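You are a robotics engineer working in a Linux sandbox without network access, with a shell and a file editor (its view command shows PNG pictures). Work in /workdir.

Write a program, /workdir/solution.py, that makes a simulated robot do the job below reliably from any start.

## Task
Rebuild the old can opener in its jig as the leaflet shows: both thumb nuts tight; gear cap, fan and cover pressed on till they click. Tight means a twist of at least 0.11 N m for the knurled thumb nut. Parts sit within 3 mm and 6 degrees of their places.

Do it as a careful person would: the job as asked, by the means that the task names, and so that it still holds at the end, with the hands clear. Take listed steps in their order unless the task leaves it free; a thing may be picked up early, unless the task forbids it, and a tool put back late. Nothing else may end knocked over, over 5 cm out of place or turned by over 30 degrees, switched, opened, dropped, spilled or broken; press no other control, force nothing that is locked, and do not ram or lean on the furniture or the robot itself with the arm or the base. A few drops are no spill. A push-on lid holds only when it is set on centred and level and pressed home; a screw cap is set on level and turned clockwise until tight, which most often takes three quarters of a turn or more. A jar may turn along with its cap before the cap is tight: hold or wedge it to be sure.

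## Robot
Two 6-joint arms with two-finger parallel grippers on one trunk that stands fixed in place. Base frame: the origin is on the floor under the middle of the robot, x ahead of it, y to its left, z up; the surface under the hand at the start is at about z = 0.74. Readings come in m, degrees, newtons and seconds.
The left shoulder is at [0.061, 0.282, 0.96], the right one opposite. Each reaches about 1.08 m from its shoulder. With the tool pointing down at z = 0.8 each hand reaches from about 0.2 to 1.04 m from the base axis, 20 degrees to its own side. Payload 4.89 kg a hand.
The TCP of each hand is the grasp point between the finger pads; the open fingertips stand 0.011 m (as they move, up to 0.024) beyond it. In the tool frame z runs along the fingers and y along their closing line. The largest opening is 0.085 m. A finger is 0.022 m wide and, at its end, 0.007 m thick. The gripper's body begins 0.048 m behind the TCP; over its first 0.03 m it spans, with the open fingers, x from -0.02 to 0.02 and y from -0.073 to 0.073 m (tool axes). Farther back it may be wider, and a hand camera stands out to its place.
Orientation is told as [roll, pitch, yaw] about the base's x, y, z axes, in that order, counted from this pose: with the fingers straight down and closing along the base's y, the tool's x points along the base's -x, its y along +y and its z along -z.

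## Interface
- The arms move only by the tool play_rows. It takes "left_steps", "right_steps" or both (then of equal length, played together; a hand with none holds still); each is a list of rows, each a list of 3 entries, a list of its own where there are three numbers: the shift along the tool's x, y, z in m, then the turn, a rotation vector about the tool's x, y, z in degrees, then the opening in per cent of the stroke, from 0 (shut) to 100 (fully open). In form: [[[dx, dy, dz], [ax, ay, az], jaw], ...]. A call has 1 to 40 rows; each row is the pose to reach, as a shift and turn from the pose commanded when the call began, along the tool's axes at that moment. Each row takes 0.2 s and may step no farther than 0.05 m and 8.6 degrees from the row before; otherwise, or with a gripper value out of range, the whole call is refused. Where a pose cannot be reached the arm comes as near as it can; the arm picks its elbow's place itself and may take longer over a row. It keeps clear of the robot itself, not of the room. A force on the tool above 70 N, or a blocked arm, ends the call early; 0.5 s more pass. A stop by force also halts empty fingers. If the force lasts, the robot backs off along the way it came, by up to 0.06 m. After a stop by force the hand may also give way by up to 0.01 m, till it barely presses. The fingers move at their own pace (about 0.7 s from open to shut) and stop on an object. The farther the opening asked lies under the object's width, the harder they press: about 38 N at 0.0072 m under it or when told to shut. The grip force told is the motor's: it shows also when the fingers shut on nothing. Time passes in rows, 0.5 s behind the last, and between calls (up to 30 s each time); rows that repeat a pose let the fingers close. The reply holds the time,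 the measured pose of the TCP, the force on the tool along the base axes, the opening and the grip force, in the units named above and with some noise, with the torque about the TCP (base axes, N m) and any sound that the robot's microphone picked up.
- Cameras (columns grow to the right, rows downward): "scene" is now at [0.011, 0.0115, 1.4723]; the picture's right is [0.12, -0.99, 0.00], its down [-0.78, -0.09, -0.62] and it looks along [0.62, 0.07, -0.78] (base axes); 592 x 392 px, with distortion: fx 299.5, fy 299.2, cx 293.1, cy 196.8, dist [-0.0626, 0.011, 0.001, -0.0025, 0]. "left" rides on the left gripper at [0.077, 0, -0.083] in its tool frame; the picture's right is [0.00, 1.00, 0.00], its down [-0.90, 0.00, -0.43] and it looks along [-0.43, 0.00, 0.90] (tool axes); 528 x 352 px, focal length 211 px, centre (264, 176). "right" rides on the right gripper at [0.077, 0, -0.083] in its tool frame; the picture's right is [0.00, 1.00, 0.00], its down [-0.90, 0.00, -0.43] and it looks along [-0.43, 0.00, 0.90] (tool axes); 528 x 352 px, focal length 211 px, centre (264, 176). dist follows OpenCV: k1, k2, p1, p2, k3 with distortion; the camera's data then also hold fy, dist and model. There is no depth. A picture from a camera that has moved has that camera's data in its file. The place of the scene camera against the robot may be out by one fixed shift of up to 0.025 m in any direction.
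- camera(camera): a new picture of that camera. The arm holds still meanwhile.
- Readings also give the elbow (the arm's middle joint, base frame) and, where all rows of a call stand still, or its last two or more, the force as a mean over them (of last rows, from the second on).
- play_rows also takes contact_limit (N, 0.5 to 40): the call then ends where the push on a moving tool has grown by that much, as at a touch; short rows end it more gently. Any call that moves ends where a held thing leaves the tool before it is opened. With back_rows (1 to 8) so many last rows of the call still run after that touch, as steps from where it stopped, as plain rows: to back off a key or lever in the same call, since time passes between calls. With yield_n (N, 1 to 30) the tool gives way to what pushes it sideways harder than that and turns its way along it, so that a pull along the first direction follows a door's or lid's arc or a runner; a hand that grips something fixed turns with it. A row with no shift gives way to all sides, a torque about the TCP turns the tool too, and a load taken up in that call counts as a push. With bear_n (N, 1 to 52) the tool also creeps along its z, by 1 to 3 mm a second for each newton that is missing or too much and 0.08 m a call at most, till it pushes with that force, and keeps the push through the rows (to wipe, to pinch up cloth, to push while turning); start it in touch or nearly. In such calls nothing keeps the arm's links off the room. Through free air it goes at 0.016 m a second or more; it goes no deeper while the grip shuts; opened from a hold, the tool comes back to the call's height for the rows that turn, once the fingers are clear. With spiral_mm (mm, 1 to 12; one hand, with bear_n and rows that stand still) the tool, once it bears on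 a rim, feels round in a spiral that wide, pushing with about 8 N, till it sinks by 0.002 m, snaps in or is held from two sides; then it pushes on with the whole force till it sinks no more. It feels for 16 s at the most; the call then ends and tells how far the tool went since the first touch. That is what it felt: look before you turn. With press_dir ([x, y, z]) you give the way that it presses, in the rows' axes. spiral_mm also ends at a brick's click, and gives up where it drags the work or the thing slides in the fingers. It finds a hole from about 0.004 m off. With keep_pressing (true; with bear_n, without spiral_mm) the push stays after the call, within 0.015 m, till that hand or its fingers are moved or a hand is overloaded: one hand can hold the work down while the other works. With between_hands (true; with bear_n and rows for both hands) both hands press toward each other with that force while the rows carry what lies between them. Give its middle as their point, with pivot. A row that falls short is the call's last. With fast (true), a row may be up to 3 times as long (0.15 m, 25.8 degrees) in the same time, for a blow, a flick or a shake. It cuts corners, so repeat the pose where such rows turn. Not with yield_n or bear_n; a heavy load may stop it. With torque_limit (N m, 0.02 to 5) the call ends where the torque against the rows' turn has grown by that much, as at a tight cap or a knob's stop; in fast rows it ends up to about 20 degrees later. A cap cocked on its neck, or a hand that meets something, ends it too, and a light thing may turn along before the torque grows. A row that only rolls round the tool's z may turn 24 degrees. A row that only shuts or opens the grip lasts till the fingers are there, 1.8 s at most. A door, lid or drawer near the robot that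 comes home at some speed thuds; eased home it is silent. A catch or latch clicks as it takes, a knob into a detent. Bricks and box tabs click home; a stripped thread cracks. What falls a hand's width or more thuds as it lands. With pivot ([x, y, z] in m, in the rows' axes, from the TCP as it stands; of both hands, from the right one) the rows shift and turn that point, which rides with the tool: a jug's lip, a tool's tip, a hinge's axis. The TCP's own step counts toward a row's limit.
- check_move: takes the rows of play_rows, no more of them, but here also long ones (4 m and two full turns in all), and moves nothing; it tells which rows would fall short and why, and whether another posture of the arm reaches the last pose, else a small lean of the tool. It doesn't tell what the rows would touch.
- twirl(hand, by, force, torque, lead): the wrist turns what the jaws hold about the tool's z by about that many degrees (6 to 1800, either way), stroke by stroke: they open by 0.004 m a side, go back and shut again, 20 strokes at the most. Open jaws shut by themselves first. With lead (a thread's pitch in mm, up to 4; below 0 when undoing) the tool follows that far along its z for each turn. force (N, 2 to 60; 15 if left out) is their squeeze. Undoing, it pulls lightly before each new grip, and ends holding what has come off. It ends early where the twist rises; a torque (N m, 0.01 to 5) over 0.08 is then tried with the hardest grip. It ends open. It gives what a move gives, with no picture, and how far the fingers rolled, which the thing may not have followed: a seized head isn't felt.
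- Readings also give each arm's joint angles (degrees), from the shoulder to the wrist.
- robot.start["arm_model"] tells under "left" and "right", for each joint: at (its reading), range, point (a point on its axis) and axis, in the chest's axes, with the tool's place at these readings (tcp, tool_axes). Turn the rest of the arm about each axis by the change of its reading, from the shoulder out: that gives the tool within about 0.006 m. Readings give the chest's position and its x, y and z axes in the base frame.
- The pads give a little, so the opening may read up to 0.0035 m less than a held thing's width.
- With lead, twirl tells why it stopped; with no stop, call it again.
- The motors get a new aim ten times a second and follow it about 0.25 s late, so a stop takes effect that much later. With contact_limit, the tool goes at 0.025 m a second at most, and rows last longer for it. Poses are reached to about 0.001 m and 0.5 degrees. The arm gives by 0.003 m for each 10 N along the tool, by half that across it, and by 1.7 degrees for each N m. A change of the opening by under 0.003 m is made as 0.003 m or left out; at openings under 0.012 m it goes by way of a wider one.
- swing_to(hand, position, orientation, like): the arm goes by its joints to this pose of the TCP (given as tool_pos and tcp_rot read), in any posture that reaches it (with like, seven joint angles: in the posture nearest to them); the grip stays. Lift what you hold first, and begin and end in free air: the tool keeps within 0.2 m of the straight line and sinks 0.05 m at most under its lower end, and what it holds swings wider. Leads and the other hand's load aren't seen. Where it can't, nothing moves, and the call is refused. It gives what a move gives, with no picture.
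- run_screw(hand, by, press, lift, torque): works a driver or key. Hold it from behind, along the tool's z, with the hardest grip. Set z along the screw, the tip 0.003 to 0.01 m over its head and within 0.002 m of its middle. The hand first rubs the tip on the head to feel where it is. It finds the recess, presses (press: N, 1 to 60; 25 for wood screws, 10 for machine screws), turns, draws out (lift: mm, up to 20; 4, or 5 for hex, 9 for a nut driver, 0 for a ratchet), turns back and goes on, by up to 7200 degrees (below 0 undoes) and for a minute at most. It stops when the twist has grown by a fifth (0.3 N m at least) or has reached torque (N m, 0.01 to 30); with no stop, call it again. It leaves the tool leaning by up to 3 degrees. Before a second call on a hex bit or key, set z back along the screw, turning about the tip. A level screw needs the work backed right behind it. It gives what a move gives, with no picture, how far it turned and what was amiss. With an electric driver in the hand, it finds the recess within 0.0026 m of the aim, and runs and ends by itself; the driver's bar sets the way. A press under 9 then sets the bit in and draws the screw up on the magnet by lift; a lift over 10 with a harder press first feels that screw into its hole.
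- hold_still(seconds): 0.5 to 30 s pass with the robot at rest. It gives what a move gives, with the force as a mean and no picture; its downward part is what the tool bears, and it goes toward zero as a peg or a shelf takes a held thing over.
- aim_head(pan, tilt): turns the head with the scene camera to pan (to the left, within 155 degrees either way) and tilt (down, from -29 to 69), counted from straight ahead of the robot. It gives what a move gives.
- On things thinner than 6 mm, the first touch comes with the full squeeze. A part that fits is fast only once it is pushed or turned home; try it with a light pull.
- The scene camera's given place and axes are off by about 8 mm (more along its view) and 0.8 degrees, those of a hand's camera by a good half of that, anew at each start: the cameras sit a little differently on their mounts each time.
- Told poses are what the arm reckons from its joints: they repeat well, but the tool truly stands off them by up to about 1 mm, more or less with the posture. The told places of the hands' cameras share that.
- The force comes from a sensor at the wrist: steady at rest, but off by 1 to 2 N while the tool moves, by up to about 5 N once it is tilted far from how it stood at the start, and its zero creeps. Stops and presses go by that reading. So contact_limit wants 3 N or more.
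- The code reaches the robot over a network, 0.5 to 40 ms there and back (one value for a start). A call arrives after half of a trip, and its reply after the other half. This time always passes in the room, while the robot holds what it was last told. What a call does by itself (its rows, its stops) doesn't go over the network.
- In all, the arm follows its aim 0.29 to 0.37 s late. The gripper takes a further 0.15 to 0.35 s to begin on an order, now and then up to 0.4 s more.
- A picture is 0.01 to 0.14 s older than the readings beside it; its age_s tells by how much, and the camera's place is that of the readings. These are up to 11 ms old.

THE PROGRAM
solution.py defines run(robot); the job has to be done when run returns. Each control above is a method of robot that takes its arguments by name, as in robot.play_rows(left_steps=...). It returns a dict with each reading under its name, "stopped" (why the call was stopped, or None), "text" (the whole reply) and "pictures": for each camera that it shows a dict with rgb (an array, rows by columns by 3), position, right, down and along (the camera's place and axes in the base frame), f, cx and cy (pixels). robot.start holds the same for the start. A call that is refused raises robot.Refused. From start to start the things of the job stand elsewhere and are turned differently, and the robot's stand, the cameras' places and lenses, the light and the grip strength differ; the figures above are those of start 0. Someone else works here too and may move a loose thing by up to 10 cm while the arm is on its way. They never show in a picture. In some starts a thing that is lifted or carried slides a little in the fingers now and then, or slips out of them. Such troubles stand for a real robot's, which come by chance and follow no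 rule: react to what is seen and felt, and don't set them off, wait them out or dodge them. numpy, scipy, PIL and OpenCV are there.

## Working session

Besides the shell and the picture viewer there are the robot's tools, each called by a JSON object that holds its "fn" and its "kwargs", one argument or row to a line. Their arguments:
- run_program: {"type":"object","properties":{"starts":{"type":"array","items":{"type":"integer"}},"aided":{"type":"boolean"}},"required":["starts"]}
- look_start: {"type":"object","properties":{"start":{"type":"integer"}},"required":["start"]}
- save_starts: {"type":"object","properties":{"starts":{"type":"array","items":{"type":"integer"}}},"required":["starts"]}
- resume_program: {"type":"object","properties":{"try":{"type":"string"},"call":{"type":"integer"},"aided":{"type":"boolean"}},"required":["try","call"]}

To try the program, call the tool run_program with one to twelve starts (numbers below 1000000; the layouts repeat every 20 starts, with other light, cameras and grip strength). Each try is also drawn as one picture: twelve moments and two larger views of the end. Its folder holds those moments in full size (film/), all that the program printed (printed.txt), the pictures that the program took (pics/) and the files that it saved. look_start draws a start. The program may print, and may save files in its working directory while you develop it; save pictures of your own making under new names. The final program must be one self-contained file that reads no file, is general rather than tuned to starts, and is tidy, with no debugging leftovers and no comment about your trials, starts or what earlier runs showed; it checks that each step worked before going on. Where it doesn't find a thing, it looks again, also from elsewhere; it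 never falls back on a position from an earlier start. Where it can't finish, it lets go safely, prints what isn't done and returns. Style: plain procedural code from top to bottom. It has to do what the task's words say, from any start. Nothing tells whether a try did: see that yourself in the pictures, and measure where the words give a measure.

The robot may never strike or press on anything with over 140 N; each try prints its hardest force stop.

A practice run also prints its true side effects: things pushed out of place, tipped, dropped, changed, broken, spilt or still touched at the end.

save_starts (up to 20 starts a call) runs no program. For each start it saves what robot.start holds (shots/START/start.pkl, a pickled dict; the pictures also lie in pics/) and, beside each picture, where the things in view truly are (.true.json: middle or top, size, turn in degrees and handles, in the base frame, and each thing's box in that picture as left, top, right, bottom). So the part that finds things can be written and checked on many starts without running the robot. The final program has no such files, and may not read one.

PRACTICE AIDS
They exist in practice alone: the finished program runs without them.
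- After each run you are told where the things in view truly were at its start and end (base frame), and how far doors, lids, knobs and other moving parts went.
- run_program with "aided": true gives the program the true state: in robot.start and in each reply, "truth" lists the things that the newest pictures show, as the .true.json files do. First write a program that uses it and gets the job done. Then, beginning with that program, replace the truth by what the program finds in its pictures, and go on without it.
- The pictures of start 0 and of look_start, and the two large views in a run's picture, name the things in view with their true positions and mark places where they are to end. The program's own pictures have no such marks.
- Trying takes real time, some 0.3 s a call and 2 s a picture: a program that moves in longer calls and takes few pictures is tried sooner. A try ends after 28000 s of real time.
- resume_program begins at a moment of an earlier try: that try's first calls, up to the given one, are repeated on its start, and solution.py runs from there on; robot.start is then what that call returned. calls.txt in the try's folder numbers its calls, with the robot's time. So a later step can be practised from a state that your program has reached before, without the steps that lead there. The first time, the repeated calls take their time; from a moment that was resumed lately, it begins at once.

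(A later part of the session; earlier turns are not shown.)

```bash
    fixed = dict(T=bench["housing"], model=[box(66, 133, 0, 100)] + LEAFLET + TAP_KIT)
    screens = [dict(T=bench["housing"], model=[box(56, 134, 0, 36)] + LEAFLET + TAP_KIT)]
    views = [dict(view, screens=screens) for view in views]
    for group in (["cover"], ["holder"], ["stator"], ["gear"], ["idler"], ["weight"], ["bridge"], ["fan"], ["rotor"],
                  ["switch", "cap"], ["bush", "nut", "spacer"]):
        guesses = []
        for kind in group:
            spec = PARTS[kind]
            hints = [likeness(view, spec["colour"]) for view in views]
            count = 16 if spec["round"] else 8 if spec["size"] < 60 else 2
            guesses += [standing(views, kind, spot)
                        for spot in spots(bench, views, hints, spec["size"], spec["mark"][2:], count)]
        for thing in sorted(filter(None, guesses), key=lambda t: -t["merit"]):
            kind = thing["kind"]
            if kind in wanted and gap(core_points(kind, thing["T"]), [fixed] + bench["things"]) > 0:
                wanted.remove(kind)
                bench["things"].append(thing)
                screens += [thing] * (PARTS[kind]["size"] > 20)
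    for holder in [thing for thing in bench["things"] if thing["kind"] == "holder"]:
        holder["model"], (shaft, pin) = holder["model"][:1], holder["model"][2:]
        for kind, shape in (("shaft", shaft), ("pin", pin)):
            wanted.remove(kind)
            bench["things"].append(new_thing(kind, holder["T"] @ pose(shape["x"], 0, 4)))
    bench["things"] += [new_thing(kind, bench["housing"] @ pose(-150), False) for kind in wanted if kind != "holder"]


def resting(bench, views, kind, spot):
    """A part that rests near the spot in any way, on the table or on other things; or None."""
    spec = PARTS[kind]
    model, points = spec["model"], hull(spec["model"])
    tilts = {"cover": [0], "stator": [0], "gear": [0, 160, 180], "fan": [0, 180], "idler": [0, 30, 150],
             "bush": [0, 66, 90, 180], "rotor": [0, 80, 90, 100]}.get(kind, [0, 90] + [180] * (not spec["two_ended"]))
    length = np.ptp(points, axis=0).max()
    around = spot + lattice(12, 4)
    floor = np.arange(0, 100, 3.0)
    things = obstacles(bench)
    rises = [h for h in floor if h == 0 or gap(np.c_[around[:, :2], np.full(len(around), TABLE + h - 4)], things) < 0]
    shifts = lattice(min(8 + length / 3, 60), max(1.5, length / 60), rises)
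    guesses = []
    for tilt in tilts:
        T = shifted([0, 0, 0], [0, tilt, 0]) @ shifted(-spec["mark"])
        T = pose(*spot[:2], TABLE - apply(T, points)[:, 2].min()) @ T
        whole = 180 if spec["two_ended"] or kind in ("cover", "switch") and tilt != 90 else 360
        yaws = [0] if spec["round"] and tilt % 180 == 0 else np.arange(0, whole, np.clip(330 / length, 3, 15))
        poses = [pose(*spot[:2], 0, yaw) @ pose(*-spot[:2]) @ T for yaw in yaws]
        T = seek(views, model, poses, shifts, 2 + length / 20)[0]
        T = fit(views, model, T, (2, 2, 2, 3, 3, 3), frame=shifted(apply(T, spec["mark"])))
        guesses.append((seek(views, model, [T], step=2.0)[1] + 0.02 * (tilt == 0), levelled(kind, T)))
    score, T = max(guesses, key=lambda g: g[0])
    taken = [dict(T=bench["housing"], model=built_shapes(bench) + LEAFLET + TAP_KIT)] + loose_things(bench)
    alone = gap(apply(T, spec["mark"])[None], taken) > 0
    return new_thing(kind, T) if alone and score > 0.55 and colour_share(views, kind, T) > 0.04 else None


def levelled(kind, T):
    """A measured pose with its y axis level, and squarely on the table where it is nearly so."""
    spec = PARTS[kind]
    axis, mark = T[:3, 2], apply(T, spec["mark"])
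    tilt = math.degrees(math.acos(np.clip(axis[2], -1, 1)))
    if abs(wrap(tilt, 90)) < (3 if kind == "rotor" and tilt > 45 else 8):
        tilt -= wrap(tilt, 90)
    yaw = math.degrees(math.atan2(axis[1], axis[0])) if spec["round"] or 45 < tilt < 135 else yaw_of(T)
    T = pose(*mark, yaw) @ shifted([0, 0, 0], [0, tilt, 0]) @ shifted(-spec["mark"])
    above = apply(T, hull(spec["model"]))[:, 2].min() - TABLE
    return raised(T, -above) if above < 2.5 else T


# ---------------------------------------------------------------- looking about

def guess_housing(view):
    """Where the scene camera sees something of the housing's colour and size in front of the robot."""
    x, y = np.meshgrid(np.arange(450, 900, 4.0), np.arange(-300, 400, 4.0), indexing="ij")
    top = sample(view["image"], pixels(view, np.stack([x, y, np.full(x.shape, TABLE + 30)], -1)))
    inner = np.zeros((35, 67), np.float32)
    inner[4:-4, 5:-5] = 1
    match = cv2.filter2D(top @ np.float32([1, 1, -1.3]), -1, inner / inner.sum() - (1 - inner) / (1 - inner).sum())
    best = np.argmax(match * (x < 800) * (y < 250))
    return pose(x.flat[best], y.flat[best], TABLE)


def survey(bench, hand, aside=0.0):
    """Pictures of the hand's half of the bench."""
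    take_turn(bench, hand)
    hand["jaw"] = STROKE
    views = []
    for x, y, lean in ((120, 100, 0), (120, 100, -20), (120, 280, -20), (120, 300, 0), (-40, 300, 0), (-40, 100, 0),
                       (-200, 100, 0), (-200, 300, 0)):
        T = pose(*bench["origin"]) @ tool(x + aside, (y + aside) * hand["side"], TABLE + 200, 0, lean)
        if views:
            go(hand, aloft(bench, hand, T))
        else:
            travel(bench, hand, T)
        views.append(look(hand))
    return views


def get_bearings(bench, hand):
    """Finds the housing with the hand's camera, calibrates that camera on it and surveys the hand's half."""
    take_turn(bench, hand)
    for x, y in ((0, 0), (-60, 0), (0, 90), (0, -90)):
        guess = bench["housing"] @ pose(x, y)
        travel(bench, hand, guess @ tool(20, 0, 170))
        views = [look(hand)]
        T, score = seek(views, HOUSING, turned(guess, (-4, -2, 0, 2, 4)), lattice(64, 2), 6)
        if score > 0.4:
            break
    else:
        raise Trouble("the housing is not to be seen")
    bench["housing"] = fit(views, HOUSING, T, (9, 9, 0, 0, 0, 3))
    bench["origin"] = bench["housing"][:2, 3]
    for x, y, z, yaw in ((35, 0, 125, 0), (25, 35, 135, 60), (25, -35, 135, -60)):
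        go(hand, pose(*bench["origin"]) @ tool(x, y, TABLE + z, yaw))
        views.append(look(hand))
    wide = survey(bench, hand)
    bench["housing"], residual = calibrate(hand, views + [wide[k] for k in (0, 5, 6)], bench["housing"])
    if residual > 0.8:
        raise Trouble(f"the {hand['name']} camera cannot be calibrated")
    for view in wide:
        view["T"] = view["tool"] @ hand["mount"]
    hand["mat"] = mat_colour(views + wide, bench["housing"])
    hand["first_views"] = [dict(view, mat=hand["mat"]) for view in wide]


def measure_housing(bench, view):
    """Follows the housing, which has some play in its jig."""
    model = HOUSING + built_shapes(bench)
    T, score = seek([view], model, turned(bench["housing"], (-1, 0, 1)), lattice(4, 0.5), 4)
    if score > 0.3:
        bench["housing"] = fit([view], model, T, (1, 1, 0, 0, 0, 1), (2, 1.5, 1.2))


def hands_by_side(bench, point):
    return sorted(bench["hands"], key=lambda hand: -hand["side"] * (point[1] - bench["housing"][1, 3]))


def inspect(bench, kind, spot):
    """Looks at a spot from three sides; the part of that kind that rests there, or None."""
    hand = hands_by_side(bench, spot)[0]
    take_turn(bench, hand)
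    hand["jaw"] = STROKE
    screens = [dict(T=bench["housing"], model=JIG + FITTINGS + built_shapes(bench))] + loose_things(bench)
    views = []
    for yaw in (-65, 0, 65):
        over = pose(min(spot[0], bench["housing"][0, 3] + 180), spot[1], spot[2], yaw) @ tool(10, 0, 70)
        travel(bench, hand, aloft(bench, hand, over))
        views.append(dict(look(hand), screens=screens))
    return resting(bench, views, kind, spot)


def search(bench, lost):
    """Finds a part again: where it was last, then wherever the bench has changed, then from other viewpoints."""
    kind = lost["kind"]
    spec, last = PARTS[kind], apply(lost["T"], PARTS[kind]["mark"])
    thing = inspect(bench, kind, last)
    for aside, hand in [(aside, hand) for aside in (0.0, -45.0) for hand in hands_by_side(bench, last)]:
        if thing:
            break
        views = survey(bench, hand, aside)
        hints = [likeness(view, spec["colour"]) for view in views]
        if not aside:
            hints = [(0.3 + 0.7 * hint) * change(view, first)
                     for hint, view, first in zip(hints, views, hand["first_views"])]
        screens = [dict(T=bench["housing"], model=LEAFLET + TAP_KIT)]
        views = [dict(view, screens=screens) for view in views]
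        for spot in spots(bench, views, hints, spec["size"], (5, 13, 22, 32, 44, 58, 78), 4):
            thing = thing or inspect(bench, kind, spot)
    if thing:
        lost.update(thing)
    return bool(thing)


E
cat > src/70_hold.py <<'E'
# ---------------------------------------------------------------- picking up and putting down

def slant_of(held):
    """The lean of the tool at which the part in its fingers would stand upright."""
    return math.degrees(math.atan2(held[0, 2], -held[2, 2]))


def resting_lean(held):
    """The lean for putting a held part down: upright if the gripper allows, else on its side, else on its head."""
    slant = slant_of(held)
    leans = [slant - math.copysign(turn, slant) for turn in (0, 90, 180)]
    return next((lean for lean in leans if -36 < lean < 56), 0.0)


def grasps(thing):
    """The ways to take a part, each as the tool's pose, the part's pose in the tool's frame and the width gripped."""
    spec, T = PARTS[thing["kind"]], thing["T"]
    upright, free = T[2, 2] > 0.99, spec["round"] and abs(T[2, 2]) > 0.99
    poses = turned(T, range(0, 360, 10) if free else (0, 180) if upright and thing["kind"] != "stator" else (0,))
    height, width = (spec["low"], spec["width"]) if upright else spec["belly"]
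    floor = apply(T, hull(spec["model"]))[:, 2].min()
    ways = []
    for P in poses:
        for yaw in wrap(yaw_of(P) + np.array([0] if free else [0, 180])):
            for lean in (0, -12, 12, -24, 24) if upright else (-35, -20, 0, 20, 40, 55):
                if upright:
                    tips = apply(P, [spec["aside"], 0, height + 11 * abs(math.sin(math.radians(lean)))])
                    G = tool(*tips, yaw, lean) @ shifted([0, 0, -tip_depth(width)])
                else:
                    shift = [6 * free * np.sign(lean), 0, 4 - tip_depth(width)]
                    G = tool(*apply(P, [0, 0, height]), yaw, lean) @ shifted(shift)
                    corners = apply(G, [(x, 0, tip_depth(width)) for x in (-11, 11)])
                    G = raised(G, max(0.0, floor - 0.5 - corners[:, 2].min()))
                if abs(yaw) < 170:
                    ways.append((G, inv(G) @ P, width))
    return ways


def choose_grasp(bench, thing):
    """The hand, the opening and the grasp that have most room and bring the part upright soonest."""
    ways, others = grasps(thing), obstacles(bench, thing)
    poses, width = [G for G, _, _ in ways], ways[0][2]
    cost = np.array([abs(yaw_of(G)) / 40 + 20 * (abs(lean_of(G)) > 1) + abs(lean_of(G)) / 6
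                     + abs(wrap(slant_of(held) - resting_lean(held))) / 2 for G, held, _ in ways])
    fits = [arm_fits(hand, poses, others) & arm_fits(hand, [raised(G, 40) for G in poses], others)
            for hand in bench["hands"]]
    best = (-np.inf,)
    for opening, penalty in ((min(STROKE, width + 11), 0), (width + 5, 4)):
        points = gripper_points(opening)
        room = gap(np.array([apply(raised(G, 2.5), points) for G in poses]), others)
        for hand, fitting in zip(bench["hands"], fits):
            across = -hand["side"] * (thing["T"][1, 3] - bench["housing"][1, 3])
            merit = np.minimum(room, 12) - 10 * np.maximum(3 - room, 0) - cost - penalty - across / 60
            merit[~fitting | (room < 0.5)] = -np.inf
            if merit.max() > best[0]:
                best = (merit.max(), hand, opening, ways[merit.argmax()])
    if len(best) == 1:
        thing["sure"] = False
        raise Trouble(f"there is no room to take the {thing['kind']}")
    return best[1:]


def pick(bench, thing):
    """Takes hold of a part once two looks agree on where it is; the hand that holds it."""
    hand, opening, (G, held, width) = choose_grasp(bench, thing)
    kind, model = thing["kind"], thing["model"]
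    take_turn(bench, hand)
    if kind == "cover":
        hand["jaw"] = STROKE
        travel(bench, hand, bench["housing"] @ tool(30, 0, 150))
        measure_housing(bench, look(hand))
    hand["jaw"] = opening
    T, screens = G @ held, [dict(T=bench["housing"], model=JIG)] + loose_things(bench, thing)
    spins = not (PARTS[kind]["round"] and abs(T[2, 2]) > 0.99)
    hover = apply(T, hull(model))[:, 2].max() + 18 - apply(G, gripper_points(opening))[:, 2].min()
    thing["sure"] = False
    travel(bench, hand, aloft(bench, hand, G))
    views = []
    for _ in range(5):
        views.append(dict(look(hand), screens=screens))
        seen, score = seek(views[-1:], model, turned(T, (-3, 0, 3) if spins else (0,)), lattice(6, 0.75))
        if score < 0.42:
            raise Trouble(f"the {kind} is not where it was")
        seen = fit(views[-1:], model, seen, (2, 2, 0, 0, 0, 2 * spins))
        if len(views) > 1 and np.linalg.norm((seen - T)[:2, 3]) < 2.0:
            break
        T = seen
        go(hand, raised(T @ inv(held), hover))
    else:
        raise Trouble(f"the {kind} does not lie still")
    T = fit(views[-2:], model, seen, (2, 2, 0.7, 0, 0, 2 * spins))
    T[2, 3] = seen[2, 3]
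    thing["T"], G = T, T @ inv(held)
    go(hand, raised(G, hover - 10), G, pace=4, contact_limit=5)
    if hand["pose"][2, 3] > G[2, 3] + 2.5:
        go(hand, G, pace=1.5, contact_limit=5)
    if hand["pose"][2, 3] > G[2, 3] + 2.5:
        raise Trouble(f"the fingers met something beside the {kind}")
    set_jaw(hand, width - 10)
    if abs(hand["width"] - width) > 3.5:
        set_jaw(hand, opening)
        raise Trouble(f"the fingers missed the {kind}")
    held[[0, 2], 3] = (inv(hand["pose"]) @ T)[[0, 2], 3]
    hand["load"] = dict(kind=kind, model=model, held=held, width=width, opening=opening)
    bench["things"] = [other for other in bench["things"] if other is not thing]
    return hand


def check_hold(hand, view):
    """Measures the part in the fingers; True if it has slid there."""
    load, frame = hand["load"], view["tool"]
    model, held, square = load["model"], load["held"], not PARTS[load["kind"]]["round"]
    steady = fit([view], model, frame @ held, (0.7, square, 0, 0, 0, square), frame=frame)
    pads = shifted([0, 0, tip_depth(load["width"]) - 5])
    poses = [frame @ pads @ shifted([0, 0, 0], [0, turn, 0]) @ inv(pads) @ held for turn in range(-21, 22, 3)]
    shifts = np.array([(x, 0, z) for x in np.arange(-8, 8.1, 0.5) for z in range(-2, 13, 2)]) @ frame[:3, :3].T
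    slid = fit([view], model, seek([view], model, poses, shifts)[0], (1, 0, 2, 0, 2, 0), (2, 1.2), frame @ pads)
    gain = seek([view], model, [slid], step=2.0)[1] - seek([view], model, [steady], step=2.0)[1]
    if gain > 0.2:
        load["held"] = inv(frame) @ slid
    elif square:
        load["held"] = inv(frame) @ steady
    else:
        held[0, 3] = (held[0, 3] + (inv(frame) @ steady)[0, 3]) / 2
    return gain > 0.2


def let_go(hand, opening):
    hand["load"] = None
    set_jaw(hand, opening)


def put_down(bench, hand):
    """Sets the held part on a free piece of the table, as nearly upright as the gripper allows."""
    load, others = hand["load"], obstacles(bench)
    points, lean = hand_points(hand), resting_lean(load["held"])
    poses, merit = [], []
    for yaw in range(-135, 136, 45):
        T = tool(0, 0, 0, yaw, lean)
        T = raised(T, -apply(T, points)[:, 2].min())
        for x in range(-240, 161, 40):
            for y in range(0, 361, 40):
                poses.append(bench["housing"] @ pose(x, y * hand["side"]) @ T)
                merit.append(-abs(yaw) / 20 - math.hypot(x + 160, y - 200) / 15 + 8 * (T @ load["held"])[0, 2])
    fitting = arm_fits(hand, poses, others) & arm_fits(hand, [raised(T, 125) for T in poses], others)
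    around = gap(np.array([apply(T @ load["held"], hull(load["model"])) for T in poses]), others)
    room = gap(np.array([apply(T, points[::2]) for T in poses]), others)
    merit = np.where(fitting & (room > 10), merit + np.minimum(around, 70) + np.minimum(room, 25), -np.inf)
    if not np.isfinite(merit.max()):
        raise Trouble(f"there is no room to put the {load['kind']} down")
    T = poses[merit.argmax()]
    travel(bench, hand, raised(T, 14))
    settle(hand, raised(T, 14))
    for _ in range(2):
        if hand["pose"][2, 3] > T[2, 3] + 1.5:
            sink(hand, hand["pose"][2, 3] - T[2, 3] + 4)
    bench["things"].append(new_thing(load["kind"], hand["pose"] @ load["held"], False))
    let_go(hand, load["width"] + 4)
    set_jaw(hand, load["width"] + 12)


def free_hands(bench):
    """Puts down what a hand still holds, or notes that it has lost it, and lifts both hands clear."""
    for hand in bench["hands"]:
        load = hand["load"]
        if load and ("left the tool" in hand["stopped"] or hand["width"] < load["width"] - 5):
            below = pose(*hand["pose"][:2, 3], TABLE)
            bench["things"].append(new_thing(load["kind"], below, False))
            hand["load"] = None
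        if hand["load"]:
            put_down(bench, hand)
        if apply(hand["pose"], hand_points(hand))[:, 2].min() < TABLE + CLEARANCE - 10:
            go(hand, *rise(bench, hand))


E
cat > src/80_fit.py <<'E'
# ---------------------------------------------------------------- fitting the parts

def insert(bench, hand, task):
    """Lowers the held part onto or into its place, till it is felt to rest there."""
    load = hand["load"]

    def over(height):
        return seat_of(bench, task, height) @ inv(load["held"])

    def above_rest():
        return (hand["pose"] @ load["held"])[2, 3] - TABLE - task["rest"]

    slack = min(4.0, (task["entry"] - task["rest"]) / 3)
    hover = task["entry"] + (85 if task["kind"] == "cover" else 25)
    travel(bench, hand, over(hover))
    for _ in range(3):
        view = look(hand)
        if check_hold(hand, view) and (task["kind"] not in SLENDER or abs(slant_of(load["held"])) > 15):
            raise Trouble(f"the {task['kind']} slid in the fingers")
        if task["kind"] != "cover":
            measure_housing(bench, dict(view, screens=[dict(T=view["tool"] @ load["held"], model=load["model"])]))
        go(hand, over(hover), over(task["entry"] + 3), pace=10)
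        settle(hand, over(task["entry"] + 3))
        hand["clicked"] = False
        for push in range(4):
            if push == 2:
                play(hand, [np.eye(4)] * 3, bear_n=8, spiral_mm=3)
            if above_rest() > slack or push < 2:
                sink(hand, above_rest() + 3)
            if above_rest() < slack:
                return
        go(hand, raised(hand["pose"], hover - task["rest"] - above_rest()), pace=5)
    raise Trouble(f"the {task['kind']} does not go in")


def press(hand, task):
    """Pushes the held part straight down, harder and harder, till it clicks."""
    start = hand["pose"][:3, 3]
    for force in (10, 16, 23, 31, 40, 50):
        if hand["clicked"]:
            break
        drift = np.append((hand["pose"][:3, 3] - start)[:2], 0)
        play(hand, [shifted(-drift @ hand["pose"][:3, :3])] * 6, bear_n=force)
    if not hand["clicked"]:
        raise Trouble(f"the {task['kind']} does not click")


def screw(bench, hand, task):
    """Runs a nut down in short strokes that stay clear of the rotor's shaft and tightens it; True once it is tight."""
    def roll(start, end):
        count = max(1, math.ceil(abs(end - start) / 23))
        return [shifted([0, 0, 0], [0, 0, start + (end - start) * min(k, count) / count]) for k in range(1, count + 2)]

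    def regrip(jaw, then=0.0):
        back = yaw_of(inv(bench["housing"]) @ hand["pose"]) - 55
        rows = [np.eye(4)] + roll(0, back)
        onward = rows[-1:] + roll(back, back + then)
        play(hand, rows + onward, [23.0] * len(rows) + [jaw] * len(onward))

    let_go(hand, 23)
    go(hand, raised(hand["pose"], 14), pace=7)
    measure_housing(bench, look(hand))
    grip = seat_of(bench, task, task["rest"]) @ tool(0, 0, tip_depth(20))
    go(hand, raised(grip, 10), grip, pace=5)
    settle(hand, grip)
    idle = hand["twist"]
    for _ in range(36):
        regrip(13.5, 110)
        if hand["twist"] - idle < 0.045 and not hand["stopped"]:
            continue
        regrip(0.0)
        zero, twists = hand["twist"], [0.0]
        while max(twists) < 0.165 and len(twists) < 16 and (len(twists) < 5 or max(twists) > 0.04):
            play(hand, roll(0, 6))
            twists.append(hand["twist"] - zero)
        if sorted(twists)[-2] > 0.13 or max(twists) >= 0.165:
            set_jaw(hand, 23)
            return True
    set_jaw(hand, 23)
    return False


def is_home(bench, hand, task):
    """Lifts the hand away and looks whether the part sits in its place."""
    go(hand, *rise(bench, hand))
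    hand["jaw"] = STROKE
    seat = seat_of(bench, task)
    go(hand, aloft(bench, hand, tool(*seat[:2, 3], seat[2, 3] + 110, yaw_of(hand["pose"])) @ shifted([-20, 0, 0])))
    view = look(hand)
    if task["kind"] != "cover":
        measure_housing(dict(bench, done=bench["done"] + [task]), view)
    view["screens"] = [dict(T=bench["housing"], model=JIG + FITTINGS + built_shapes(bench))]
    return seek([view], PARTS[task["kind"]]["model"], [seat_of(bench, task)], lattice(3, 0.5), 2.0)[1] > 0.4


def stands_home(bench, thing, task):
    """Whether a part that was looked for has turned up in its own place."""
    off = inv(seat_of(bench, task)) @ thing["T"]
    square = PARTS[task["kind"]]["round"] or abs(wrap(yaw_of(off), 360 if task["kind"] == "stator" else 180)) < 4
    return square and off[2, 2] > 0.99 and np.linalg.norm(off[:3, 3]) < 3


def do_step(bench, task):
    """Brings one part home and checks it, starting over from wherever the part is if something goes wrong."""
    finished = not task["finish"]
    for _ in range(10):
        try:
            free_hands(bench)
            thing = min((t for t in bench["things"] if t["kind"] == task["kind"]), key=lambda t: t["sure"])
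            if not thing["sure"] and not search(bench, thing):
                print(f"The {task['kind']} is not to be found.")
                return False
            if finished and stands_home(bench, thing, task):
                bench["things"] = [other for other in bench["things"] if other is not thing]
                return True
            finished = not task["finish"]
            hand = pick(bench, thing)
            if thing["T"][2, 2] < 0.99 or abs(slant_of(hand["load"]["held"])) > 1:
                continue
            insert(bench, hand, task)
            if task["finish"] == "screw" and not screw(bench, hand, task):
                print("The nut does not get tight.")
                return False
            if task["finish"] == "press":
                press(hand, task)
            finished = True
            if hand["load"]:
                let_go(hand, hand["load"]["width"] + 4)
            bench["things"].append(new_thing(task["kind"], seat_of(bench, task), False))
            if is_home(bench, hand, task):
                bench["things"].pop()
                return True
        except Trouble as trouble:
            print(f"Starting over, as {trouble}.")
    return False


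E
cat > src/90_run.py <<'E'
# ---------------------------------------------------------------- the job

def run(robot):
    scene = robot.start["pictures"]["scene"]
    bench = dict(hands=[new_hand(robot, "right"), new_hand(robot, "left")], things=[], done=[],
                 housing=guess_housing(make_view(scene, camera_pose(scene))))
    try:
        for hand in bench["hands"]:
            get_bearings(bench, hand)
        take_stock(bench, [view for hand in bench["hands"] for view in hand["first_views"]])
        for task in STEPS:
            if not do_step(bench, task):
                break
            bench["done"].append(task)
    except Trouble as trouble:
        print(f"Stopping, as {trouble}.")
    for _ in range(3):
        try:
            free_hands(bench)
            for hand in bench["hands"]:
                park(bench, hand)
            break
        except Trouble as trouble:
            print(f"While clearing the hands, {trouble}.")
    left = [task["kind"] for task in STEPS[len(bench["done"]):]]
    print("Not done: " + ", ".join(left) + "." if left else "The can opener is rebuilt.")
E
python3 mk.py
cat > t1.py <<'E'
from dl import *
C=cals(); TH=pickle.load(open('things.pkl','rb')); out={}
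for s in map(int,sys.argv[2:]):
    t0=time.time(); V=views(s,C); H=C[s]['right'][1]
    for hand in ('left','right'):
        W=[v for v in V if v['hand']==hand]; m=mat_colour(W,H)
        for v in W: v['mat']=m
    bench=dict(housing=H,things=[],done=[]); take_stock(bench,[v for v in V if v['tag']=='survey']); out[s]=bench
    bad=[t['kind'] for t in TH[s] if not any(o['kind']==t['kind'] and o['sure'] and np.linalg.norm((o['T']-t['T'])[:2,3])<3 and (PARTS[t['kind']]['round'] or abs(wrap(yaw_of(o['T'])-yaw_of(t['T']),360 if t['kind']=='stator' else 180))<3) for o in bench['things'])]
    print(s,'%.0fs'%(time.time()-t0),'bad',bad,'unsure',[o['kind'] for o in bench['things'] if not o['sure']],flush=True)
pickle.dump(out,open(sys.argv[1],'wb'))
E
(python3 t1.py o1 0 1 2 3 4 5 6 7 8 9 > a1 2>&1 & python3 t1.py o2 10 11 12 13 14 15 16 17 18 19 > a2 2>&1; wait); cat a1 a2
```

```text
Still running in the background as job /tmp/bash_jobs.1000/1ce71ec2ef2c (pid 3760).
```

```bash
cd /workdir; cat a1 a2; ls /tmp/bash_jobs.1000/1ce71ec2ef2c; cat /tmp/bash_jobs.1000/1ce71ec2ef2c/rc 2>/dev/null; wc -l src/*.py; cat t1.py
```

```text
0 98s bad [] unsure []
1 75s bad [] unsure []
2 84s bad ['rotor'] unsure ['rotor']
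3 84s bad [] unsure []
4 86s bad [] unsure []
5 77s bad [] unsure []
6 100s bad [] unsure []
10 89s bad [] unsure []
11 76s bad [] unsure []
12 82s bad [] unsure []
13 81s bad [] unsure []
14 81s bad [] unsure []
15 99s bad ['cover'] unsure []
16 91s bad ['rotor'] unsure ['rotor']
pid
stderr
stdout
waiter
   23 src/10_head.py
   95 src/20_shapes.py
  123 src/30_geom.py
   81 src/35_room.py
  124 src/40_arm.py
  143 src/50_eye.py
   37 src/55_cal.py
  265 src/60_find.py
  175 src/70_hold.py
  137 src/80_fit.py
   26 src/90_run.py
 1229 total
from dl import *
C=cals(); TH=pickle.load(open('things.pkl','rb')); out={}
for s in map(int,sys.argv[2:]):
    t0=time.time(); V=views(s,C); H=C[s]['right'][1]
    for hand in ('left','right'):
        W=[v for v in V if v['hand']==hand]; m=mat_colour(W,H)
        for v in W: v['mat']=m
    bench=dict(housing=H,things=[],done=[]); take_stock(bench,[v for v in V if v['tag']=='survey']); out[s]=bench
    bad=[t['kind'] for t in TH[s] if not any(o['kind']==t['kind'] and o['sure'] and np.linalg.norm((o['T']-t['T'])[:2,3])<3 and (PARTS[t['kind']]['round'] or abs(wrap(yaw_of(o['T'])-yaw_of(t['T']),360 if t['kind']=='stator' else 180))<3) for o in bench['things'])]
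    print(s,'%.0fs'%(time.time()-t0),'bad',bad,'unsure',[o['kind'] for o in bench['things'] if not o['sure']],flush=True)
pickle.dump(out,open(sys.argv[1],'wb'))
```

```bash
cd /workdir; cat src/10_head.py src/20_shapes.py src/30_geom.py
```

```text
"""Rebuilds the old can opener in its jig, in the order of the leaflet.

Lengths are in millimetres and angles in degrees. A pose is a 4 x 4 matrix. Every part is described as a few
cylinders and boxes; these shapes serve to find it in the pictures, to measure it and to keep clear of it.
The housing's frame lies on the table under the rotor's boss, with x away from the robot and y to the left.
"""
import math

import cv2
import numpy as np
from scipy.ndimage import gaussian_filter, maximum_filter
from scipy.spatial.transform import Rotation

TABLE = 740.0
STROKE = 85.0
CLEARANCE = 125.0
DOWN = np.diag([-1.0, 1.0, -1.0, 1.0])


class Trouble(Exception):
    """A step did not go as planned."""


# ---------------------------------------------------------------- the kit and the bench

def cyl(r, z0, z1, x=0.0, y=0.0, bore=0.0):
    return dict(round=True, x=x, y=y, a=r, b=r, z0=z0, z1=z1, hole=bore)


def box(a, b, z0, z1, x=0.0, y=0.0, wall=0.0):
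    """A box of half sizes a and b; with a wall it is an open frame."""
    return dict(round=False, x=x, y=y, a=a, b=b, z0=z0, z1=z1, hole=wall)


def part(model, colour, mark, size, width, low, aside=0.0, belly=None, two_ended=False):
    """A kind of part, with its foot at the origin.

    It shows a patch of that colour and size around the point mark. The fingers close on it along its y, across that
    width, with their tips low above its foot and aside from its middle. If it has fallen over they take it by its
    belly, given as a height and a width. A two-ended part may go in either way up.
    """
    return dict(model=model, colour=colour, mark=np.array(mark, float), size=size, width=width, low=low, aside=aside,
                belly=belly or (low + 4, width), two_ended=two_ended, round=model[0]["round"])


def step(kind, x, y, entry, seat, rest=None, yaw=0, finish=None):
    """Where a part goes, with the heights of its foot as it meets its place, when home and where the hand leaves it."""
    return dict(kind=kind, x=x, y=y, yaw=yaw, entry=entry, seat=seat, rest=rest or seat, finish=finish)


PARTS = {
    "cover": part([box(117, 56, 0, 78), box(38, 13.1, 92, 94.3)]
                  + [box(1.65, 31.7, 78, 78, x=side * x) for side in (-1, 1) for x in range(60, 101, 10)],
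                  "cream", (0, 0, 78), 100, width=26, low=80),
    "holder": part([box(75.5, 20, 0, 20), cyl(4.3, 20, 20, x=48), cyl(3.9, 20, 47.7, x=-52), cyl(2.85, 20, 49.6, x=-4)],
                   "wood", (0, 0, 20), 50, width=40, low=2),
    "stator": part([box(21.7, 38, 0, 20, x=2.2), box(13.2, 34, 0, 20, x=37.1), box(15, 19, 0, 29.5, x=38),
                    cyl(14, 20, 20), cyl(3, 20, 20, y=30), cyl(3, 20, 20, y=-30)],
                   "copper", (38, 0, 29), 16, width=76, low=3, aside=8),
    "gear": part([cyl(31.7, 0, 8.4), cyl(7.5, 8.4, 17.8, bore=4)],
                 "white", (0, 0, 9), 30, width=15.5, low=9.7, belly=(4.2, 62)),
    "idler": part([cyl(27.4, 12, 17.2), cyl(7.1, 17.2, 26, bore=3.1), cyl(7.5, 0, 12)],
                  "red", (0, 0, 17), 27, width=14.5, low=18.3, belly=(14.6, 54)),
    "weight": part([box(10, 38, 0, 32)], "grey", (0, 0, 28), 26, width=76, low=20, belly=(16, 76), two_ended=True),
    "bridge": part([box(9, 38, 0, 8), cyl(4.5, 8, 8), cyl(3.05, 8, 8, y=30), cyl(3.05, 8, 8, y=-30)],
                   "white", (0, 0, 8), 26, width=76, low=1.5, two_ended=True),
    "fan": part([cyl(18.85, 0, 1.6), cyl(7, 11, 12)], "blue", (0, 0, 7), 18, width=38, low=1.5),
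    "rotor": part([cyl(12.9, 38.8, 57), cyl(4, 57, 84), cyl(6.7, 18.6, 38.8), cyl(4, 0, 18.6)],
                  "white", (0, 0, 55), 13, width=8, low=60, belly=(48, 26)),
    "switch": part([box(5, 14, 0, 20), box(2, 3, 20, 23)], "black", (0, 0, 16), 11, width=28, low=12, aside=7),
    "bush": part([cyl(9, 7.3, 15, bore=4.3), cyl(5.8, 0, 7.3, bore=4.3)], "bronze", (0, 0, 13), 9, width=18, low=8.5),
    "nut": part([cyl(8.7, 0, 10, bore=2.9)], "brass", (0, 0, 8), 9, width=18, low=3, belly=(5, 18), two_ended=True),
    "spacer": part([cyl(6, 0, 20, bore=2.8)], "brass", (0, 0, 16), 7, width=12, low=11, two_ended=True),
    "cap": part([cyl(7.8, 0, 9.7), cyl(3.9, 0, 0)], "black", (0, 0, 8), 8, width=16, low=2),
    "shaft": part([cyl(3.9, 0, 43.7)], "steel", (0, 0, 25), 8, width=8, low=24, two_ended=True),
    "pin": part([cyl(2.85, 0, 45.6)], "black", (0, 0, 25), 8, width=6, low=24, two_ended=True)}
SLENDER = ("shaft", "pin", "rotor")

STEPS = [
    step("bush", 0, 72, 24.2, 17), step("bush", 0, 0, 24.2, 17),
    step("shaft", 0, 72, 32, 16), step("pin", 0, 33, 31.7, 16),
    step("gear", 0, 72, 61, 32),
    step("cap", 0, 72, 61, 54, 55.3, finish="press"), step("idler", 0, 33, 63, 31.7),
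    step("rotor", 0, 0, 32, 16),
    step("spacer", 30, 0, 96, 34, 44), step("spacer", -30, 0, 96, 34, 44),
    step("stator", 0, 0, 100, 54, yaw=-90),
    step("bridge", 0, 0, 100, 74, yaw=-90),
    step("nut", 30, 0, 96, 82, 86, finish="screw"), step("nut", -30, 0, 96, 82, 86, finish="screw"),
    step("fan", 0, 0, 101, 91, 94, finish="press"),
    step("switch", 0, -70, 24.7, 16, yaw=-90), step("weight", 0, -96.8, 26.8, 16, yaw=-90),
    step("cover", 0, 0, 37, 30, 31.5, yaw=-90, finish="press")]

# Against the green mat, as logarithms: red over green, blue over green and brightness; then how far each may be off.
COLOURS = {
    "cream": (0.11, 0.07, 0.40, 0.06, 0.08, 0.20), "white": (0.10, 0.17, 0.45, 0.07, 0.07, 0.20),
    "steel": (0.10, 0.17, 0.10, 0.07, 0.07, 0.45), "grey": (0.09, 0.20, -0.15, 0.07, 0.07, 0.25),
    "black": (0.10, 0.17, -0.75, 0.08, 0.09, 0.35), "wood": (0.45, -0.03, -0.35, 0.13, 0.10, 0.35),
    "red": (0.90, 0.00, -0.25, 0.20, 0.15, 0.40), "blue": (-0.30, 0.45, -0.05, 0.20, 0.20, 0.50),
    "copper": (0.55, -0.45, -0.10, 0.18, 0.30, 0.45), "bronze": (0.42, -0.35, -0.15, 0.15, 0.20, 0.50),
    "brass": (0.22, -0.50, -0.10, 0.12, 0.28, 0.50)}

FITTINGS = [
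    cyl(10.75, 17, 24.2, y=72, bore=6.2), cyl(10.75, 17, 24.2, bore=6.2), cyl(6.8, 17, 31.7, y=33, bore=3.15),
    cyl(6.5, 17, 35, x=30), cyl(6.5, 17, 35, x=-30), cyl(2.5, 35, 95.7, x=30), cyl(2.5, 35, 95.7, x=-30),
    box(15.9, 2.95, 17, 54.9, y=-39), box(17.65, 8.75, 17, 24.7, y=-70, wall=3.1),
    box(41.7, 13.65, 17, 26.8, y=-96.8, wall=3)]
HOUSING = FITTINGS + [box(49.5, 111.45, 36.8, 36.8), box(55.9, 118.3, 30, 30)]

# What the arms keep clear of, in the housing's frame.
JIG = [box(71, 138, 0, 14), box(56, 118, 0, 17), box(45, 7, 0, 60, y=127), box(94, 12, 0, 6)] + [
    s for side in (-1, 1) for s in (box(3.5, 118, 0, 37, x=side * 53), box(56, 3.5, 0, 37, y=side * 115),
                                    box(7, 92, 0, 28, x=side * 63), box(30, 8, 0, 28, y=side * 127))]
LEAFLET = [box(120, 205, 0, 40 * (k + 1), x=336 + 20.4 * k, y=-162) for k in range(7)]
TAP_KIT = [cyl(19, 0, 27, x=90, y=-461), cyl(18, 0, 20, x=-58, y=-494), cyl(18, 0, 20, x=10, y=-493),
           box(190, 200, 0, 45, x=85, y=-713), box(190, 200, 0, 120, x=85, y=-780)]
WALLS = [box(900, 50, 0, 900, y=640), box(50, 900, 0, 900, x=490)]


# ---------------------------------------------------------------- geometry

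def pose(x=0.0, y=0.0, z=0.0, yaw=0.0):
    return shifted([x, y, z], [0, 0, yaw])


def shifted(shift, turn=(0, 0, 0)):
    T = np.eye(4)
    T[:3, :3] = Rotation.from_rotvec(turn, degrees=True).as_matrix()
    T[:3, 3] = shift
    return T


def inv(T):
    return np.linalg.inv(T)


def apply(T, points):
    return np.asarray(points, float) @ T[:3, :3].T + T[:3, 3]


def yaw_of(T):
    return math.degrees(math.atan2(-T[0, 1], T[1, 1]))


def lean_of(T):
    """How far a tool is turned about its closing line from straight down; positive lifts its camera."""
    return math.degrees(math.atan2(T[2, 0], -T[2, 2]))


def tool(x, y, z, yaw=0.0, lean=0.0):
    return pose(x, y, z, yaw) @ DOWN @ shifted([0, 0, 0], [0, lean, 0])


def raised(T, by):
    return shifted([0, 0, by]) @ T


def turned(T, yaws):
    """Pose T, turned about the upright through its origin by each of the angles."""
    return [pose(*T[:3, 3], yaw) @ shifted(-T[:3, 3]) @ T for yaw in yaws]


def turn_of(T):
    return Rotation.from_matrix(T[:3, :3]).as_rotvec(degrees=True)


def wrap(angle, period=360.0):
    return (angle + period / 2) % period - period / 2


def tip_depth(width):
    """How far the fingertips stand beyond the TCP; they swing on an arc as they shut."""
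    return math.sqrt(57.5 ** 2 - (width / 2 - 5.65) ** 2) - 33.0


def spread(half, step):
    n = int(np.clip(2 * half / step, 2, 30))
    return ((np.arange(n) + 0.5) / n * 2 - 1) * half


def edge_points(model, eye, step=2.0):
    """Points on the edges of a model as seen from eye, and the edges' directions there."""
    points, ways = [], []

    def add(x, y, z, way):
        p = np.stack(np.broadcast_arrays(x + s["x"], y + s["y"], z), -1)
        points.append(p)
        ways.append(np.broadcast_to(way, p.shape))

    for s in model:
        solid = bool(s["z1"] > s["z0"])
        z = (s["z0"] + s["z1"]) / 2 + spread((s["z1"] - s["z0"]) / 2, step)
        rims = [(0.0, s["z1"])] + [(0.0, s["z0"])] * solid
        if s["round"]:
            for inset, height in rims + [(s["a"] - s["hole"], height) for _, height in rims if s["hole"]]:
                r = s["a"] - inset
                t = np.linspace(0, 2 * np.pi, 4 * int(np.clip(1.6 * r / step, 4, 15)), endpoint=False)
                add(r * np.cos(t), r * np.sin(t), height, np.c_[-np.sin(t), np.cos(t), 0 * t])
            dx, dy = eye[0] - s["x"], eye[1] - s["y"]
            for side in (-1, 1) * solid:
                t = math.atan2(dy, dx) + side * math.acos(s["a"] / max(s["a"], math.hypot(dx, dy)))
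                add(s["a"] * math.cos(t), s["a"] * math.sin(t), z, [0, 0, 1.0])
        else:
            for inset, height in rims + [(s["hole"], s["z1"])] * bool(s["hole"]):
                a, b = s["a"] - inset, s["b"] - inset
                for side in (-1, 1):
                    add(spread(0.92 * a, step), side * b, height, [1.0, 0, 0])
                    add(side * a, spread(0.92 * b, step), height, [0, 1.0, 0])
            for i, j in [(-1, -1), (-1, 1), (1, -1), (1, 1)] * solid:
                add(i * s["a"], j * s["b"], z, [0, 0, 1.0])
    return np.vstack(points), np.vstack(ways)


def hull(model):
    """Points all over a model's edges."""
    return edge_points(model, (0, 0, 0), 6.0)[0]


def hidden(model, points, eye, skin=0.12):
    """Which of the points the model hides from eye."""
    d = eye - points
    d[abs(d) < 1e-9] = 1e-9
    out = np.zeros(len(points), bool)
    for s in model:
        if s["z1"] <= s["z0"]:
            continue
        q = points - [s["x"], s["y"], (s["z0"] + s["z1"]) / 2]
        half = np.array([s["a"], s["b"], (s["z1"] - s["z0"]) / 2]) - skin
        enter, leave = np.sort([(-half - q) / d, (half - q) / d], 0)
        t0, t1 = np.maximum(enter.max(1), 0), np.minimum(leave.min(1), 1)
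        if s["round"]:
            a, b = (d[:, :2] ** 2).sum(1), (d[:, :2] * q[:, :2]).sum(1)
            root = np.sqrt(np.maximum(b * b - a * ((q[:, :2] ** 2).sum(1) - half[0] ** 2), 0))
            t0, t1 = np.maximum(t0, (-b - root) / a), np.minimum(t1, (-b + root) / a)
        hit = t1 > t0
        if s["hole"] and not s["round"]:
            inner = half[:2] - s["hole"] + 2 * skin
            hit &= ~np.all([(abs(q + d * t[:, None])[:, :2] < inner).all(1) for t in (t0, t1)], 0)
        out |= hit
    return out
```

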